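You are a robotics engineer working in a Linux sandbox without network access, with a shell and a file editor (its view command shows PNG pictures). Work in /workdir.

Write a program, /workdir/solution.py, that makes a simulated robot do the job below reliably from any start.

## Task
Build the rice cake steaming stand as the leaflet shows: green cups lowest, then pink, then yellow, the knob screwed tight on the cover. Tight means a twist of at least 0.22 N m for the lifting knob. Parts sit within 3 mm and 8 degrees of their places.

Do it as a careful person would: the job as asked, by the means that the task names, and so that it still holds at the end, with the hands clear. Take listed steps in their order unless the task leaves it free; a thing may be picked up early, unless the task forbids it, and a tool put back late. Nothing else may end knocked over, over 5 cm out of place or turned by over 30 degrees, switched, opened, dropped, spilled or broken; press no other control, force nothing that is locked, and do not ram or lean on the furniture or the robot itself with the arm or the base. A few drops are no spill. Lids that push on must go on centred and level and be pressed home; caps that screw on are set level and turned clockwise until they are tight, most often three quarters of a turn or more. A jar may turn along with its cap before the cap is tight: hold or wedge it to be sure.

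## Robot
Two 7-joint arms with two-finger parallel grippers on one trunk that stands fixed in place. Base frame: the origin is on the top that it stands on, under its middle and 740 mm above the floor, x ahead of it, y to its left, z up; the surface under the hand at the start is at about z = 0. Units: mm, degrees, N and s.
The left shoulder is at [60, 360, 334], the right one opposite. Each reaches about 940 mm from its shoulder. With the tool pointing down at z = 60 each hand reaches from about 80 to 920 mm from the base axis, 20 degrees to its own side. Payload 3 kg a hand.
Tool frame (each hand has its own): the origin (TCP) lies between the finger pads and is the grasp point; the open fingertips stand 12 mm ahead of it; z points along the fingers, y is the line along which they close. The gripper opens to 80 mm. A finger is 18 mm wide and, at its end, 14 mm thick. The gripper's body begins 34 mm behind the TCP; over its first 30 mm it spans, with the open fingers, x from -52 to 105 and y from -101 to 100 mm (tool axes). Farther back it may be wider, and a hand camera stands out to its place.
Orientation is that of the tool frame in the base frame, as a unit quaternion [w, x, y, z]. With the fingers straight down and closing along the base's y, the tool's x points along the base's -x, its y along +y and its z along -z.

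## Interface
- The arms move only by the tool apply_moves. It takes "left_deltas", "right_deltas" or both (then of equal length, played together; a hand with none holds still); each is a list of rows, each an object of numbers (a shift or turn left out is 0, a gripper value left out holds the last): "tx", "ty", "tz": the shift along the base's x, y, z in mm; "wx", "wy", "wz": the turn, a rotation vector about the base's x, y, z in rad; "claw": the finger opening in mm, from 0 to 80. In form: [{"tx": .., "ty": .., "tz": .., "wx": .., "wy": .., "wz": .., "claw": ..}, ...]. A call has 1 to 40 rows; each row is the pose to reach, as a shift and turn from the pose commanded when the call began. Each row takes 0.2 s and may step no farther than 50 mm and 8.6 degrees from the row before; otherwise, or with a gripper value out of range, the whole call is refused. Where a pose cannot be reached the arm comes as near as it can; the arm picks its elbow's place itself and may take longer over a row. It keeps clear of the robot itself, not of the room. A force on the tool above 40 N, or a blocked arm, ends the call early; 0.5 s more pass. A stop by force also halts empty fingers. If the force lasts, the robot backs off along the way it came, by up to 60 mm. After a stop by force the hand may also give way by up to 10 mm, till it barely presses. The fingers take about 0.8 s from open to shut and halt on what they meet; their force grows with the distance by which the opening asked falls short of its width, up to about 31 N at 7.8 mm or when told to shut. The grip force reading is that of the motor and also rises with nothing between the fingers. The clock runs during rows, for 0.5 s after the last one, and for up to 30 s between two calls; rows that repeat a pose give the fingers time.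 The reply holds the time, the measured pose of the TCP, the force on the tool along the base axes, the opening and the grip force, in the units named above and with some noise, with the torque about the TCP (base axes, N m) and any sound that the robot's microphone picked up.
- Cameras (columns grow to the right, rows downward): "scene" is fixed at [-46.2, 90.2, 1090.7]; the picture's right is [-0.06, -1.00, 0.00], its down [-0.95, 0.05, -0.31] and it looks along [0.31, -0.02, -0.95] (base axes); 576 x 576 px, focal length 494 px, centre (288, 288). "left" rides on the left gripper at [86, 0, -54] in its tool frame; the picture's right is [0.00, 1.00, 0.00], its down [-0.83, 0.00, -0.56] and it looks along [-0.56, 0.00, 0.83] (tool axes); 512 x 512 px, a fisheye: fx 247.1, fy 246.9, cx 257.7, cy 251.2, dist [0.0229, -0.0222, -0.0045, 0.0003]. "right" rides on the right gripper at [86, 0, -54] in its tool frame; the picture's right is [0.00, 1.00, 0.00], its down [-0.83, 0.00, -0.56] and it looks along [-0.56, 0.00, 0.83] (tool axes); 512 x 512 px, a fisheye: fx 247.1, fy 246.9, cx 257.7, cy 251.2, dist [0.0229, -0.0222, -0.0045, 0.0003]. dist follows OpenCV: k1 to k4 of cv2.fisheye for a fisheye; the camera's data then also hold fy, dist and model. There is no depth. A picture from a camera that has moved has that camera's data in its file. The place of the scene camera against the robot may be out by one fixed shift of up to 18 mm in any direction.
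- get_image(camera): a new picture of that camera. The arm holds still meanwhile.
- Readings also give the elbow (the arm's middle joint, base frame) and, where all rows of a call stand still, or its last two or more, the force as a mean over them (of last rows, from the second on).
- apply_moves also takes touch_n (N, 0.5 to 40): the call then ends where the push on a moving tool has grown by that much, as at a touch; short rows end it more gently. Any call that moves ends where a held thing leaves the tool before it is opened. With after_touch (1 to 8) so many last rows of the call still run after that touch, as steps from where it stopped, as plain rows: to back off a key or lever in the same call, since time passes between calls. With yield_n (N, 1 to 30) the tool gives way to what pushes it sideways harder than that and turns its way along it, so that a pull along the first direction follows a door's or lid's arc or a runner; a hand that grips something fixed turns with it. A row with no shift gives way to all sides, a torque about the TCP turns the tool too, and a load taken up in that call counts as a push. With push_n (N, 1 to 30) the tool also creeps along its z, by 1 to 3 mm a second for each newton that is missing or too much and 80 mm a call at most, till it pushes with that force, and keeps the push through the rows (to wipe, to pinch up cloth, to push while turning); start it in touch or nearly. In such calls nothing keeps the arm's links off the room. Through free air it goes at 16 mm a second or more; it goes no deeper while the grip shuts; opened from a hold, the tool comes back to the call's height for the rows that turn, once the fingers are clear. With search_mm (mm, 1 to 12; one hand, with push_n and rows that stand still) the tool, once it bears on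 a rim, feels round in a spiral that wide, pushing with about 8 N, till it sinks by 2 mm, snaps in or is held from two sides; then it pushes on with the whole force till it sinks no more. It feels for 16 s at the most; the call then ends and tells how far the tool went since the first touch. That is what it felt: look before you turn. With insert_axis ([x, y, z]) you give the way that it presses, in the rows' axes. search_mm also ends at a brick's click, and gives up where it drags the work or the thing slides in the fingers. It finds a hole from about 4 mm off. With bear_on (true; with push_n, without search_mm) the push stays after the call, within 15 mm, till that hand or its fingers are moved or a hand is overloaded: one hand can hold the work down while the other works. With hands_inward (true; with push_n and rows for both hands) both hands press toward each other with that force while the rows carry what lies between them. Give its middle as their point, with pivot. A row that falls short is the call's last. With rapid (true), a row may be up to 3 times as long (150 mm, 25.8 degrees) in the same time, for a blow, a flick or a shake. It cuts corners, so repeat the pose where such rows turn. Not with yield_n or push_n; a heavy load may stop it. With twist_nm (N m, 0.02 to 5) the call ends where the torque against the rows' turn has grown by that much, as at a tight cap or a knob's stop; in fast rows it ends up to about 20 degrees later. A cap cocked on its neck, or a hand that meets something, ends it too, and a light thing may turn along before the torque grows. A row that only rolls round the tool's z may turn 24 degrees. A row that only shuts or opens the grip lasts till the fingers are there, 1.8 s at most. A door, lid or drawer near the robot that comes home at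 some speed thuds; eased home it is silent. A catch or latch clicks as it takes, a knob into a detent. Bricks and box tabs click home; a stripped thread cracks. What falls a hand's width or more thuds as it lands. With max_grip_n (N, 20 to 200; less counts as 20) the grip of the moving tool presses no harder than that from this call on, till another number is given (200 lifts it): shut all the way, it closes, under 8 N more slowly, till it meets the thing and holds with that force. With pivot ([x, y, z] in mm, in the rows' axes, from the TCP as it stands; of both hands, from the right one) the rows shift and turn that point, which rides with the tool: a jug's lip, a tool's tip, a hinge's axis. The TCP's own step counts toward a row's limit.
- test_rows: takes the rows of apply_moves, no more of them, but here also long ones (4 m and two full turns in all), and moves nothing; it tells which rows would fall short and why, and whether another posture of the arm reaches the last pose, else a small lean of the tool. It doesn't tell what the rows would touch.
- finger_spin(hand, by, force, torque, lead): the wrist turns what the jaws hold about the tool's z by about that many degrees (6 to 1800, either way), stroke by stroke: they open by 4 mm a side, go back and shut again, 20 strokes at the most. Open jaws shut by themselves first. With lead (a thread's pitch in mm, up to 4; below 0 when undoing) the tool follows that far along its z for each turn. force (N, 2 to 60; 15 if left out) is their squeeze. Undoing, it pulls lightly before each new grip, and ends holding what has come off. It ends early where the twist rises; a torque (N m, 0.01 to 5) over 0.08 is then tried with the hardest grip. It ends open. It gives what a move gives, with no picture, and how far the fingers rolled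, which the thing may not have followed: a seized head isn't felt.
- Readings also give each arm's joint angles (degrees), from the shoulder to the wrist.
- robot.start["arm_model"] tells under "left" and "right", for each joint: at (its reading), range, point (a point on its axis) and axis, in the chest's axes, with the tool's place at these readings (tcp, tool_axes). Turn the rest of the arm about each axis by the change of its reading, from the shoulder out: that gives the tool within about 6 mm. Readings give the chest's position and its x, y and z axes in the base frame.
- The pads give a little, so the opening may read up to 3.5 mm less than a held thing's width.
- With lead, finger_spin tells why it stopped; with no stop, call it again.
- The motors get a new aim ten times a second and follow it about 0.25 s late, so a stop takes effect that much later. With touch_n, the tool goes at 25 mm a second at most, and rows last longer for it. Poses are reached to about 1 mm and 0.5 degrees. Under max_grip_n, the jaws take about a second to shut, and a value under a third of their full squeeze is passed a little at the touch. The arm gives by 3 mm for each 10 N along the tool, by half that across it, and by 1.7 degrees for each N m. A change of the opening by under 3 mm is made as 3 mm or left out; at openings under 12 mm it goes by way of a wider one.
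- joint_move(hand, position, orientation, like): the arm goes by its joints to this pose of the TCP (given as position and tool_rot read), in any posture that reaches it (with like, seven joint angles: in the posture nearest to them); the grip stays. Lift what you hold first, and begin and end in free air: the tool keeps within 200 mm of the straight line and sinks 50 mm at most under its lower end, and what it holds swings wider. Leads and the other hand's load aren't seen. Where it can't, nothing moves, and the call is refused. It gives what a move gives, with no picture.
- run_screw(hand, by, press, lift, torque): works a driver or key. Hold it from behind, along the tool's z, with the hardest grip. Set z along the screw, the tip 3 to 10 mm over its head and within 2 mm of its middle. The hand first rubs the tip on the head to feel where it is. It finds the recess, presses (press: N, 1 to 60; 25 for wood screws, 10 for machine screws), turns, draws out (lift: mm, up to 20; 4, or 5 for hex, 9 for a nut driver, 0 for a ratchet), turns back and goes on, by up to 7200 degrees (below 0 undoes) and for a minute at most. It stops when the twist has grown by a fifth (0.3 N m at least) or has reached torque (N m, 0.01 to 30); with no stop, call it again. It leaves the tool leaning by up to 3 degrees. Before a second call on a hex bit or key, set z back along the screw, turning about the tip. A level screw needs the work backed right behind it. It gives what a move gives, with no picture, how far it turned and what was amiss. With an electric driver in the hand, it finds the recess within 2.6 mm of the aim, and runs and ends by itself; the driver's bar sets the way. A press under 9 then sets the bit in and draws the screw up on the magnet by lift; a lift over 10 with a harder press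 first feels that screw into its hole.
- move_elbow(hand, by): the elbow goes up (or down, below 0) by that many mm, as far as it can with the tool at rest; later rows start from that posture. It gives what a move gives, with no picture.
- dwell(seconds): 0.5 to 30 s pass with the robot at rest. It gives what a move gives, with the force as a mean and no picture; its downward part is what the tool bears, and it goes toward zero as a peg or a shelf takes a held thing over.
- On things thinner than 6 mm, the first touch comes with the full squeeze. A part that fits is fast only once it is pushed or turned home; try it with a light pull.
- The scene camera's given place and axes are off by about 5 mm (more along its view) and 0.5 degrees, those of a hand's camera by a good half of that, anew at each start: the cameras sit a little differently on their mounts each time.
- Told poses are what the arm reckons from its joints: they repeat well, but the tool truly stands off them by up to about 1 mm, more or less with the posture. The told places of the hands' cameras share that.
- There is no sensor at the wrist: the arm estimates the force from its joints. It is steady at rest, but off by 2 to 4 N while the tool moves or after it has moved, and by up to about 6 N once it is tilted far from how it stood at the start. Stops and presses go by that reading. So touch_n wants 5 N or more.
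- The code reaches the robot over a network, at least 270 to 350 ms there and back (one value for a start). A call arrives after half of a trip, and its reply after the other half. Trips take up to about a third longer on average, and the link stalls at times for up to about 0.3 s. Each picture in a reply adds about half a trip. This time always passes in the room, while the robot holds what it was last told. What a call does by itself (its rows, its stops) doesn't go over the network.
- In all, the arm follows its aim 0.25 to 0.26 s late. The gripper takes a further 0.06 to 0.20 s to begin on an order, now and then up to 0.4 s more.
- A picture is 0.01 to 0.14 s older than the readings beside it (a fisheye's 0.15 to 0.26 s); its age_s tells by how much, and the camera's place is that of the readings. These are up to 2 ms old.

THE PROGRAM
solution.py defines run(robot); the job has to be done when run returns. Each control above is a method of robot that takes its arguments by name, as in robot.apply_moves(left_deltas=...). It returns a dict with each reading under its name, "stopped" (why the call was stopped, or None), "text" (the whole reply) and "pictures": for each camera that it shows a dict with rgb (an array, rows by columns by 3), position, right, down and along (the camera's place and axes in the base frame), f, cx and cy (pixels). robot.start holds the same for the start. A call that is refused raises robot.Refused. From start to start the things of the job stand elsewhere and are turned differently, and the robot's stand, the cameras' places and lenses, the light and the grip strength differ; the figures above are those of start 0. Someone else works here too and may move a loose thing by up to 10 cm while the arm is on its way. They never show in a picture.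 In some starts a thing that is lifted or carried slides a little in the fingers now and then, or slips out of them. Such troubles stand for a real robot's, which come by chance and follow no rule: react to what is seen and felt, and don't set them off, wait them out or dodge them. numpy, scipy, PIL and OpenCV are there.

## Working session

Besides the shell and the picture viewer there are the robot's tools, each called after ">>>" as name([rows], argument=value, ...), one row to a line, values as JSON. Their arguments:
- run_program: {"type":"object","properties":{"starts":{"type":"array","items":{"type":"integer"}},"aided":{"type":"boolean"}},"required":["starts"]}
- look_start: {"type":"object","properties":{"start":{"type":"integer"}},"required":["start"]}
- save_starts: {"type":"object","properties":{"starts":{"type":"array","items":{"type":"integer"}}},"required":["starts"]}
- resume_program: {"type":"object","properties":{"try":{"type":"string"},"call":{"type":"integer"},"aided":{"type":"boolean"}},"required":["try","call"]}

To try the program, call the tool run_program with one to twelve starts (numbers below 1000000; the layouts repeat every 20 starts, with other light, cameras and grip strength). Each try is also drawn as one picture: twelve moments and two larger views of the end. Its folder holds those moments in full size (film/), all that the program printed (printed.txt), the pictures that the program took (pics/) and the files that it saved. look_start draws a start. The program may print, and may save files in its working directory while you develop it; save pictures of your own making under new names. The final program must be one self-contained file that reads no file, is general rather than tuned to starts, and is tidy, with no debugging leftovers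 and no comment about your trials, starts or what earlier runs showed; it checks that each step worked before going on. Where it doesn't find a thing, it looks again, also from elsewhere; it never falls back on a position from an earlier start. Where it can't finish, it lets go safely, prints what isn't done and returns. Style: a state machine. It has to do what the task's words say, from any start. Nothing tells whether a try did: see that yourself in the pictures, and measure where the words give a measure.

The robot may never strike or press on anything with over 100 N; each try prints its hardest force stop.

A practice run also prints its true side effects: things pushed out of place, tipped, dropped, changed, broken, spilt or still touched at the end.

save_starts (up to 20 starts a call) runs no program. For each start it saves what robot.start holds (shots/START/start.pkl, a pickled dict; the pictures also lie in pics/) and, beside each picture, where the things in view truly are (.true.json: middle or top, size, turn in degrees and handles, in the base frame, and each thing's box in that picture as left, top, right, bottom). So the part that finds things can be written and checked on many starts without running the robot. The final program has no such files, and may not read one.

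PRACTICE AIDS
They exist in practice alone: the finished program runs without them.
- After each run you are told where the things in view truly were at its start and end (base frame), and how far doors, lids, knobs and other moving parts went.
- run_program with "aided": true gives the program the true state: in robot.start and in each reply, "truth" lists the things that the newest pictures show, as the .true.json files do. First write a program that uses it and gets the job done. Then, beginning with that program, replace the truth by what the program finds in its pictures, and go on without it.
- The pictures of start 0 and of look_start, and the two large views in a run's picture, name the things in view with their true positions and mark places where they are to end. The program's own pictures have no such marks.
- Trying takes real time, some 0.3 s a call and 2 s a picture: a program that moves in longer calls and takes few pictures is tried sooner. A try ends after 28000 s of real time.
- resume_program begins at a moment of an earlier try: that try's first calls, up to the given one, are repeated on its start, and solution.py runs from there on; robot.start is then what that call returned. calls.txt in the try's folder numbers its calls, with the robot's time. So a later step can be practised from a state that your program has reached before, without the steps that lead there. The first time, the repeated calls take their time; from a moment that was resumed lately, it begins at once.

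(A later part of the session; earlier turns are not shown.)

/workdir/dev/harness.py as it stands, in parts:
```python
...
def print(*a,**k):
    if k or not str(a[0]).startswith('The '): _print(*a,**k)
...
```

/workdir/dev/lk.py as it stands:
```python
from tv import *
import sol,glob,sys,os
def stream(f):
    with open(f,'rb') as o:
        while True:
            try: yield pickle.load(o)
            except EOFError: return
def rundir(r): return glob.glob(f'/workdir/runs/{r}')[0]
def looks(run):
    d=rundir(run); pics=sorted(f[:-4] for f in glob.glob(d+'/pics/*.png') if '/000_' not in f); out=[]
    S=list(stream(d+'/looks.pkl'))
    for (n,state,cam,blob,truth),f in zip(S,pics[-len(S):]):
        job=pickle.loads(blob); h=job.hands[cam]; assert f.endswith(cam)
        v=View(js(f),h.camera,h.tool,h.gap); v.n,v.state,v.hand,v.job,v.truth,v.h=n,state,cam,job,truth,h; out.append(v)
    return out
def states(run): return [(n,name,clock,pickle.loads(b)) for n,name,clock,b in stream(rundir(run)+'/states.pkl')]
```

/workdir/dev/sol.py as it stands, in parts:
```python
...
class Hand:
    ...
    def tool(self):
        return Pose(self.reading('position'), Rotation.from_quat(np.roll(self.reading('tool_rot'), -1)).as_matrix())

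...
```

```bash
cd /workdir/dev; for s in 31 39; do W=170 ./lg 033_start$s | head -9; done; cat > /tmp/t.py <<'E'
import sys; sys.path.insert(0,'/workdir/dev')
from lk import *
import glob
for r in sorted(glob.glob('/workdir/runs/03[13]*'))+sorted(glob.glob('/workdir/runs/02[47]*')):
    S=next(iter(states(r.split('/')[-1]))); job=S[3]; job=pickle.loads(job) if isinstance(job,bytes) else job
    print(r[-7:],np.round(job.room.tripod).astype(int).tolist(),[np.round(h.tool.p).astype(int).tolist() for h in job.hands.values()],end=' ; ')
E
python3 /tmp/t.py | sed 's/, /,/g' | fold -w 3000; ls ../shots | wc -l
```

```text
--- clear @0 step 0
1 1s apply r {'tx': -16.6,'ty': -40.0,'tz': 56.0} -> [459.6,-275.8,339.7] [-7,-26,17,143,8,62,5] g 80.0 F [1.1,-0.8,-0.7] T -0.13
2 3s apply l {'tx': -143.0,'ty': 40.0,'tz': 33.5} -> [459.7,258.8,339.8] [9,-24,5,142,2,62,12] g 80.0 F [1.6,0.4,0.5] T 0.06
3 5s joint r [0,-27,5,142,2,65,-2] -> [458.6,-325.4,358.9] [0,-27,4,142,2,65,-2] g 80.0 F [-0.1,-0.7,1.3] T -0.09
!!! setback the left arm has no place to wait
--- recover @3 step 0
--- clear @3 step 0
4 6s apply r {'ty': -40.0} -> [458.4,-364.8,359.2] [-2,-28,1,142,1,65,-6] g 80.0 F [-0.2,1.3,-0.3] T -0.15
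5 7s apply l {'ty': 40.0,'tz': 0.3} -> [459.2,299.4,340.7] [7,-26,2,144,1,62,8] g 80.0 F [2.6,-0.2,0.8] T 0.18
--- clear @0 step 0
1 1s apply r {'ty': -40.0,'tz': 35.9} -> [389.6,-383.7,340.5] [-1,-40,-3,154,-2,66,-2] g 80.0 F [0.8,-0.9,-0.4] T -0.07
2 3s apply l {'tx': -103.9,'ty': 40.0,'tz': 42.9} -> [459.6,158.8,340.1] [22,-18,4,136,1,61,26] g 80.0 F [0.1,0.5,0.8] T -0.18
3 5s joint r [0,-27,5,142,2,65,-2] -> [458.5,-324.9,358.4] [0,-27,4,142,2,65,-2] g 80.0 F [0.4,0.0,0.8] T -0.03
!!! setback the left arm has no place to wait
--- recover @3 step 0
--- clear @3 step 0
4 6s apply r {'ty': -40.0} -> [458.4,-365.2,359.0] [-2,-28,1,142,0,65,-6] g 80.0 F [0.7,-0.6,0.1] T 0.0
5 7s apply l {'tx': -0.4,'ty': 40.0} -> [459.4,198.6,340.7] [21,-21,1,139,1,61,21] g 80.0 F [-0.8,0.1,0.8] T 0.07
start20 [15,-626,750] [[531,225,288],[559,-309,278]] ; start21 [-80,61,1122] [[584,211,317],[487,-234,281]] ; start22 [15,96,1111] [[555,73,357],[485,-396,344]] ; start23 [175,-651,821] [[498,127,347],[495,-216,269]] ; start24 [130,-690,793] [[590,127,290],[504,-368,294]] ; start25 [3,131,1085] [[534,-7,359],[331,-413,323]] ; start26 [-46,81,1068] [[481,229,329],[483,-180,330]] ; start27 [7,36,1102] [[411,531,363],[555,44,370]] ; start28 [-85,-6,876] [[609,50,289],[444,-300,333]] ; start29 [35,105,1106] [[535,36,311],[450,-309,373]] ; start30 [-47,-29,1056] [[664,17,281],[467,-439,288]] ; start31 [4,207,1077] [[603,219,307],[477,-236,284]] ; start32 [-50,-48,1072] [[644,44,363],[484,-431,367]] ; start33 [-6,102,1062] [[532,232,334],[624,-260,292]] ; start34 [71,-694,799] [[545,208,304],[564,-347,319]] ; start35 [170,-660,829] [[601,225,335],[534,-311,311]] ; start36 [36,50,1110] [[507,265,300],[607,-86,294]] ; start37 [-107,-736,731] [[521,84,366],[446,-338,333]] ; start38 [-87,-31,1086] [[508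,231,358],[461,-232,361]] ; start39 [31,245,1102] [[564,118,297],[390,-344,304]] ; _start0 [-46,90,1091] [[547,169,325],[475,-237,357]] ; _start1 [-83,12,878] [[599,265,321],[570,-202,311]] ; _start2 [-28,-721,784] [[485,3,371],[524,-408,305]] ; _start3 [-38,-110,1045] [[583,144,301],[505,-231,362]] ; _start4 [20,26,1130] [[554,143,366],[477,-322,283]] ; _start5 [-11,54,1100] [[484,-40,364],[366,-569,308]] ; _start6 [17,-47,1083] [[597,265,325],[591,-315,340]] ; _start7 [32,24,1106] [[366,511,350],[610,32,346]] ; _start8 [-30,-720,779] [[603,90,308],[418,-390,351]] ; _start9 [-85,-4,876] [[549,110,366],[552,-362,320]] ; start10 [79,-40,1101] [[548,25,344],[436,-432,374]] ; start11 [27,811,656] [[643,200,374],[491,-209,305]] ; start12 [-85,0,876] [[529,49,371],[456,-340,290]] ; start13 [-28,-6,1056] [[478,200,313],[459,-242,351]] ; start14 [-15,-43,1082] [[554,203,355],[590,-318,364]] ; start15 [-47,23,1095] [[618,224,358],[558,-256,358]] ; start16 [15,32,1099] [[492,386,281],[648,-121,335]] ; start17 [-11,64,1100] [[652,124,281],[482,-343,352]] ; start18 [16,75,1113] [[677,174,338],[594,-264,278]] ; start19 [66,-763,776] [[656,38,289],[443,-404,351]] ; 20
```

```bash
cd /workdir/dev; wc -l src/*; cat src/30_room.py
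```

```text
  189 src/10_base.py
   83 src/20_arm.py
  100 src/30_room.py
  352 src/40_vision.py
  183 src/45_find.py
  297 src/50_hand.py
  117 src/55_grasps.py
  583 src/60_job.py
 1904 total
# ---------------------------------------------------------------- the room

SELF_ROOM = 33                  # that the robot keeps between its own links
COLUMN = (100, 170, 260, 320), (84, 92, 92, 110)        # under a shoulder: heights and radii


class Room:
    """The furniture, placed by the wooden board, and the distance that an arm keeps from it."""

    def __init__(self, board, tripod, doubt=0.0):
        self.board, self.tripod, self.doubt = np.asarray(board, float), tripod, doubt
        x, y = self.board
        slope = np.linspace([x + 172, 0, 0], [x + 322, 0, 262], 22)
        self.leaflet = (slope[:, None] + np.linspace([0, y - 492, 0], [0, y - 64, 0], 30)).reshape(-1, 3)
        self.posts = [(x + 245, y + side * (760 - doubt), 90, 520) for side in (1, -1)]     # x, y, radius, top
        self.posts += [(0, 0, 55, 2000), (55, 0, 40, 120), (*tripod[:2], 60, 2000)]
        self.leeway = 0         # by which the columns are taken to be slimmer; the robot minds them itself
        self.walls = x + 360, y - 865 + doubt, y + 865 - doubt

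    def floor(self, points, margin=0.0):
        on_board = (np.abs(points[..., :2] - self.board) < BOARD_HALF + margin).all(-1)
        return BOARD_TOP * on_board

    def free_of_walls(self, points):
        """The distance of points from the walls and from the things that stand like posts."""
        x, y, z = np.moveaxis(points, -1, 0)
        gaps = [np.maximum(self.walls[0] - x, z - 300), y - self.walls[1], self.walls[2] - y]
        gaps += [np.maximum(np.hypot(x - px, y - py) - radius, z - top) for px, py, radius, top in self.posts]
        return np.min(gaps, axis=0)


def box_distance(points, boxes):
    points = np.ascontiguousarray(points.T)
    beyond = np.maximum(boxes[:, 0, :, None] - points, points - boxes[:, 1, :, None])
    return (np.sqrt((np.maximum(beyond, 0) ** 2).sum(1)) + np.minimum(beyond.max(1), 0)).min(initial=1e3)


def cylinder_distance(points, radius, low, high):
    aside, beyond = norm(points[:, :2]) - radius, np.maximum(low - points[:, 2], points[:, 2] - high)
    return (np.hypot(np.maximum(aside, 0), np.maximum(beyond, 0))
            + np.minimum(np.maximum(aside, beyond), 0)).min(initial=1e3)


def links(hand, joints):
    """Balls that fill an arm from its shoulder to its gripper: centres and radii."""
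    centres = [p[..., None, :] + np.einsum('...ij,nj->...ni', R, balls[:, :3] * [1, -SIDE[hand], 1])
               for (p, R), balls in zip(chain(hand, joints), BALLS)]
    return np.concatenate(centres, -2), np.concatenate(BALLS)[:, 3]


class Obstacles:
    """All that one arm and its load have to keep clear of."""

    def __init__(self, room, parts, other_hand, other_joints, gap, load=None):
        self.room, self.load = room, load
        self.boxes = np.concatenate([BODY, finger_boxes(gap)])
        self.points = np.concatenate([room.leaflet] + [x.pose.place(x.skin(7)) for x in parts])
        self.tall = self.points[self.points[:, 2] > 60][::4]
        self.hull = corners(self.boxes).reshape(-1, 3)
        self.load_hull = load.pose.place(load.skin(15)) if load else np.zeros((0, 3))
        columns = [(s[0], s[1], z) for s in SHOULDER.values() for z in np.arange(0, 340, 20)]
        self.columns = np.array(columns), np.interp(np.array(columns)[:, 2], *COLUMN) - room.leeway
        centres, radii = links(other_hand, other_joints)
        gripper = np.array([[0, -65, -60], [0, 65, -60], [0, 0, -30], [60, 0, -70]])
        gripper = Pose(*forward(other_hand, other_joints)).place(gripper)
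        self.other = np.r_[centres, gripper], np.r_[radii, [62.0] * 4] + SELF_ROOM

    def for_tool(self, tool, load_too=True):
        """The clearance of the gripper and of what it holds from things, the bench aside."""
        near = tool.local(self.points[norm(self.points - tool.p) < 240])
        gap = min(box_distance(near, self.boxes), cylinder_distance(near, 52, -260, -100))
        hull = self.hull
        if self.load and load_too:
            local = self.load.pose.local(near)
            gap = min(gap, *(cylinder_distance(local, *solid) for solid in SOLIDS[self.load.kind]))
            hull = np.r_[hull, self.load_hull]
        hull = tool.place(hull)
        for centres, radii in (self.columns, self.other):
            gap = min(gap, (cdist(hull, centres) - radii).min())
        return min(gap, self.room.free_of_walls(hull).min())

    def over_bench(self, tool):
        """The gripper's height over the table or the board."""
        hull = tool.place(self.hull)
        return (hull[:, 2] - self.room.floor(hull, 6)).min()

    def lowest(self, tool):
        return tool.place(np.r_[self.hull, self.load_hull])[:, 2].min()

    def for_arm(self, hand, joints):
        """The clearance of the arm's links, for rows of joint angles."""
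        centres, radii = links(hand, joints)
        centres, radii = centres[..., 2:, :], radii[2:]
        gaps = np.minimum(self.room.free_of_walls(centres), centres[..., 2] - 30)
        gaps = np.minimum(gaps, norm(centres[..., None, :] - self.tall).min(-1)) - 14
        gaps = np.minimum(gaps, (norm(centres[..., None, :] - self.other[0]) - self.other[1]).min(-1))
        own = (norm(centres[..., -5:, None, :] - self.columns[0]) - self.columns[1]).min(-1) - SELF_ROOM
        return np.minimum((gaps - radii).min(-1), (own - radii[-5:]).min(-1))
```

```bash
cd /workdir/dev; cat src/50_hand.py
```

```text
# ---------------------------------------------------------------- driving a hand

class Setback(Exception):
    """A step did not go as planned."""


class Refusal(Setback):
    """The robot would not make a move."""


class Hand:
    """One arm with its gripper and camera."""

    def __init__(self, robot, name, readings):
        self.robot, self.name, self.readings = robot, name, readings
        self.camera = Camera()
        self.load = None        # the part that it holds, with its pose in the tool's axes
        self.home = None        # the posture in which it waits
        self.trail = [self.joints]      # the postures that it last went through
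        self.shunned = []       # postures that the arm would not work in

    def reading(self, name):
        return np.array(self.readings[f'{self.name}_{name}'], float)

    @property
    def tool(self):
        return Pose(self.reading('position'), Rotation.from_quat(np.roll(self.reading('tool_rot'), -1)).as_matrix())

    @property
    def joints(self):
        return self.reading('joint angles')

    @property
    def gap(self):
        return float(self.reading('finger_gap'))

    @property
    def twist(self):
        """The torque against a clockwise turn."""
        return -self.reading('wrist_torque') @ self.tool.axis

    @property
    def wound(self):
        """How far the last joint is turned clockwise from the middle of its range."""
        return (self.joints[6] - LIMITS[6].mean()) * MIRROR[self.name][6]

    @property
    def carried(self):
        """What it holds, as it is in the room."""
        return replace(self.load, pose=self.tool @ self.load.pose)

    def call(self, control, **arguments):
        try:
            reply = getattr(self.robot, control)(**arguments)
        except self.robot.Refused as refusal:
            raise Refusal(f'{control} was refused: {refusal}') from refusal
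        self.readings.update(reply)
        if 'left the tool' in (reply['stopped'] or ''):
            raise Setback(f'something slipped out of the {self.name} hand')
        return reply

    def play(self, rows, **options):
        return self.call('apply_moves', **{f'{self.name}_deltas': rows}, **options)['stopped']

    def grip(self, opening, **options):
        self.play([{'claw': float(opening)}], **options)

    def follow(self, poses, **options):
        """Moves the tool through a row of poses; tells whether a touch stopped it."""
        tool = self.tool
        rows = [np.r_[pose.p - tool.p, np.radians(turn_of(pose.R @ tool.R.T))].tolist() for pose in poses]
        return bool(self.play([dict(zip(('tx', 'ty', 'tz', 'wx', 'wy', 'wz'), row)) for row in rows], **options))

    def slide(self, target, step=35.0, **options):
        """Moves the tool along a straight line; tells whether a touch stopped it."""
        tool = self.tool
        shift, spin = target.p - tool.p, turn_of(target.R @ tool.R.T)
        count = int(np.clip(np.ceil(max(norm(shift) / step, norm(spin) / 7)), 1, 40))
        return self.follow([Pose(tool.p + share * shift, turn(share * spin) @ tool.R)
                            for share in np.arange(1, count + 1) / count], **options)

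    def roll(self, angle, step, axis=None, **options):
        """Turns the tool clockwise about its own axis, or about another; tells whether it was stopped."""
        spin = np.radians(angle) * (self.tool.axis if axis is None else axis)
        count = int(abs(angle) / step - 1e-6) + 1
        return bool(self.play([dict(zip(('wx', 'wy', 'wz'), (spin * share).tolist()))
                               for share in np.arange(1, count + 1) / count], **options))

    def arrived(self, target):
        if norm(self.tool.p - target.p) > 4 or norm(turn_of(target.R @ self.tool.R.T)) > 3:
            self.shunned.append(self.trail[-1])
            raise Setback(f'the {self.name} hand fell short')

    def go(self, target, step=35.0):
        """A straight move that has to arrive; after pressing, the arm takes two goes at it."""
        for _ in range(2):
            if self.slide(target, step):
                raise Setback(f'the {self.name} hand met something on its way')
            if norm(self.tool.p - target.p) < 2.5:
                break
        self.arrived(target)

    def travel(self, route):
        """Goes through a row of postures, in steps that leave the arm no choice of way."""
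        self.trail = [self.joints, *route]
        for start, goal in zip(self.trail, route):
            count = int(np.ceil(np.abs(goal - start).max() / (45 if self.load else 70)))
            for joints in np.linspace(start, goal, count + 1)[1:]:
                self.assume(joints)

    def assume(self, joints):
        """Goes to a posture near by: by the joints or, where that is refused, by the tool's way there."""
        goal = Pose(*forward(self.name, joints))
        try:
            stopped = self.call('joint_move', hand=self.name, position=goal.p.tolist(), like=joints.tolist(),
                                orientation=np.roll(Rotation.from_matrix(goal.R).as_quat(), 1).tolist())['stopped']
        except Refusal:
            stopped = self.follow(map(Pose, *forward(self.name, np.linspace(self.joints, joints, 29)[1:])))
        if stopped:
            raise Setback(f'the {self.name} arm was stopped on its way')
        self.arrived(goal)

    def look(self):
        picture = self.robot.get_image(camera=self.name)['pictures'][self.name]
        return View(picture, self.camera, self.tool, self.gap)


# ---------------------------------------------------------------- planning

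HEADROOM = 68                   # loads are carried this high, above all that lies about


@dataclass(eq=False)
class Reach:
    """A way to a piece of work: the arm goes to the first pose by its joints, and on from there
    in straight lines."""
    path: list
    cost: float = 0.0
    aim: object = None          # what it is for: a hold on a part, or a place for one
    joints: np.ndarray = None


def discomfort(hand, joints):
    """Near the joints' limits or far from the plain posture, the arm strays from its planned way."""
    _, (elbow, _), (wrist, _), (tcp, _) = chain(hand.name, joints)
    room, twists = slack(joints), np.abs(joints[:, [2, 4]])
    cost = 3 * np.maximum(0, 22 - room) + 20 * np.maximum(0, 12 - room) + 0.25 * np.maximum(0, 640 - elbow[:, 2])
    cost += (0.4 * np.maximum(0, twists - 35) + 3 * np.maximum(0, twists - 75)).sum(1)
    for posture in hand.shunned:
        *_, (bad_wrist, _), (bad_tcp, _) = chain(hand.name, posture)
        cost += 250 * ((norm(wrist - bad_wrist) < 60) & (norm(tcp - bad_tcp) < 90))
    return cost


def best_posture(hand, obstacles, path):
    """The posture to begin a path in, and its cost."""
    chain = [inverse(hand.name, path[0])]
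    cost = 0.08 * np.abs(chain[0] - hand.joints).sum(1)
    for pose in path[1:]:
        postures = inverse(hand.name, pose)
        if not len(postures) or not len(cost):
            return None, np.inf
        apart = (np.abs(chain[-1][:, None] - postures) * [0.4, 1, 0.4, 1, 1, 1, 1]).max(-1)
        chain.append(postures[apart.argmin(1)])
        cost = cost + np.where(apart.min(1) < 45, np.maximum(0, apart.min(1) - 20), np.inf)
    cost = cost + np.max([discomfort(hand, postures) for postures in chain], axis=0)
    few = np.argsort(cost)[:60:4]
    if not len(few):
        return None, np.inf
    gaps = obstacles.for_arm(hand.name, np.array([chain[0][few], chain[-1][few]])).min(0)
    cost = np.where(gaps > 0, cost[few] + 2 * np.maximum(0, 25 - gaps), np.inf)
    return chain[0][few[cost.argmin()]], cost.min()


def clearance(obstacles, path):
    """How near the gripper comes to things on the last leg of a path, or its load before that."""
    work, above = path[-1], path[max(len(path) - 2, 0)]
    gap = min(obstacles.for_tool(work, False), 4 * obstacles.over_bench(work))
    if gap > 0:
        gap = min(gap, obstacles.for_tool(path[0]))
    if gap > 0 and above is not work:
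        gap = min(gap, *(obstacles.for_tool(work + (above.p - work.p) * share, False) for share in (0.3, 0.6)))
    return gap


def best_reach(hand, obstacles, options, least=2.5, ample=14.0):
    """The cheapest of some reaches that is clear of things and within the arm's range."""
    def awkward(option):
        tool = option.path[-1]
        natural = bearing(tool.p - SHOULDER[hand.name])
        return 0.08 * abs(wrap(bearing(-tool.R[:, 0]) - natural))

    best, postures_tried = Reach([], np.inf), 0
    for option in sorted(options, key=lambda option: option.cost + awkward(option)):
        cost = option.cost + awkward(option)
        if cost >= best.cost or (best.path and postures_tried > 30):
            break
        gap = clearance(obstacles, option.path)
        cost += 100 * max(0, 1 - gap / ample) ** 2
        if gap >= least and cost < best.cost:
            joints, strain = best_posture(hand, obstacles, option.path)
            postures_tried += 1
            if cost + strain < best.cost:
                best = replace(option, cost=cost + strain, joints=joints)
    return best if best.path else None


def waiting_posture(hand, obstacles):
    """With the hand far to the side, and the shoulder turned so that it is slim from the front."""
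    for way in SIDE[hand.name] * np.arange(70, -21, -15):
        tool = Pose(SHOULDER[hand.name] + about_z(way) @ [400, 0, 25], tool_axes(way))
        postures = inverse(hand.name, tool)
        joints = postures[(discomfort(hand, postures) + np.abs(postures[:, 0])).argmin()]
        if min(obstacles.for_tool(tool), obstacles.for_arm(hand.name, joints)) > 30:
            return joints
    raise Setback(f'the {hand.name} arm has no place to wait')


def find_route(hand, obstacles, goal, dice):
    """A row of postures that leads clear of everything from where the arm is to a goal. Trees of
    postures grow from both ends till they meet."""
    start = hand.joints
    ends = [Pose(*forward(hand.name, joints)) for joints in (start, goal)]
    end_gaps = [(tool.p, obstacles.for_tool(tool), obstacles.for_arm(hand.name, joints), obstacles.lowest(tool))
                for tool, joints in zip(ends, (start, goal))]
    widening = np.full(3, 0.12)     # how fast the room must grow with the distance from a cramped end
    steepest = max(-0.8 if hand.load else -0.45, *(tool.axis[2] + 0.1 for tool in ends))

    def advance(a, b):
        """The share of the direct way between two postures that is clear."""
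        p, R = forward(hand.name, np.linspace(a, b, 9))
        length = norm(np.diff(p, axis=0)).sum() + 100 * norm(np.diff(R, axis=0).reshape(8, 9)).sum()
        joints = np.linspace(a, b, 2 + int(length / 18))
        p, R = forward(hand.name, joints)
        wanted = np.array([22.0, 15.0, HEADROOM + obstacles.room.doubt])
        for at, *gaps in end_gaps:
            wanted = np.minimum(wanted, np.array(gaps) - 2 + widening * norm(p - at)[:, None])
        for index, (tool, (gap, arm_gap, low)) in enumerate(zip(map(Pose, p, R), wanted)):
            if index and (tool.axis[2] > steepest or obstacles.lowest(tool) < low or obstacles.for_tool(tool) < gap
                          or obstacles.for_arm(hand.name, joints[index]) < arm_gap):
                return (index - 1) / (len(joints) - 1)
        return 1

    def wander(joints):
        """A posture near by, mostly with the tool higher and more upright."""
        p, R = forward(hand.name, joints)
        size = dice.uniform(0.2, 1)
        p = np.minimum(p + size * dice.normal([0, 0, 80], 70), [1e3, 1e3, 440])
        R = about_z(size * dice.normal(0, 30)) @ turn(dice.uniform(0, size) * turn_of(swing(R[:, 2], -UP))) @ R
        postures = inverse(hand.name, Pose(p, R))
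        postures = postures[discomfort(hand, postures) < max(80, *1.1 * discomfort(hand, joints[None]))]
        costs = norm(postures - joints) + 1.5 * dice.random() ** 2 * np.minimum(discomfort(hand, postures), 300)
        return postures[costs.argmin()] if len(postures) else joints

    def shortened(way):
        route = []
        while len(way) > 1:
            index = next((index for index in range(len(way) - 1, 1, -1) if advance(way[0], way[index]) == 1), 1)
            route, way = route + [way[index]], way[index:]
        return route

    if advance(start, goal) == 1:
        return [goal]
    trees, routes = ([[start]], [[goal]]), []       # each branch is the row of postures from the root
    for attempt in range(1200):
        if attempt % 200 == 100:
            widening *= [0.8, 0.4, 0.8]
            branch = [start]
            for joints in hand.trail[::-1]:         # the way that it came by may lead out again
                if advance(branch[-1], joints) == 1:
                    branch = [*branch, joints]
                    trees[0].append(branch)
        side = attempt % 2
        branch = trees[side][int(len(trees[side]) * dice.random())]
        joints = wander(branch[-1])
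        if advance(branch[-1], joints) == 1:
            branch = [*branch, joints]
            other = min(trees[1 - side], key=lambda other: norm(other[-1] - joints) * dice.uniform(1, 1.3))
            share = advance(joints, other[-1])
            trees[side].append(branch)
            if share == 1:
                routes.append(shortened((branch + other[::-1])[::-1 if side else 1]))
            elif share > 0.25:
                trees[side].append([*branch, joints + 0.8 * share * (other[-1] - joints)])
        if len(routes) > 2 or (routes and attempt > 40):
            return min(routes, key=lambda route: (norm(np.diff([start, *route], axis=0)) + 25).sum())
    hand.shunned.append(goal)
    raise Setback(f'the {hand.name} arm finds no clear way')


def viewpoints(point, distance, headings, leans, cost=lambda heading, lean: 0):
    """Reaches from which the camera has a point in the middle of its picture."""
    for heading, lean in itertools.product(headings, leans):
        R = tool_axes(heading, lean)
        yield Reach([Pose(point - R @ (CAMERA_AT + distance * CAMERA_LOOKS), R)], cost(heading, lean))
```

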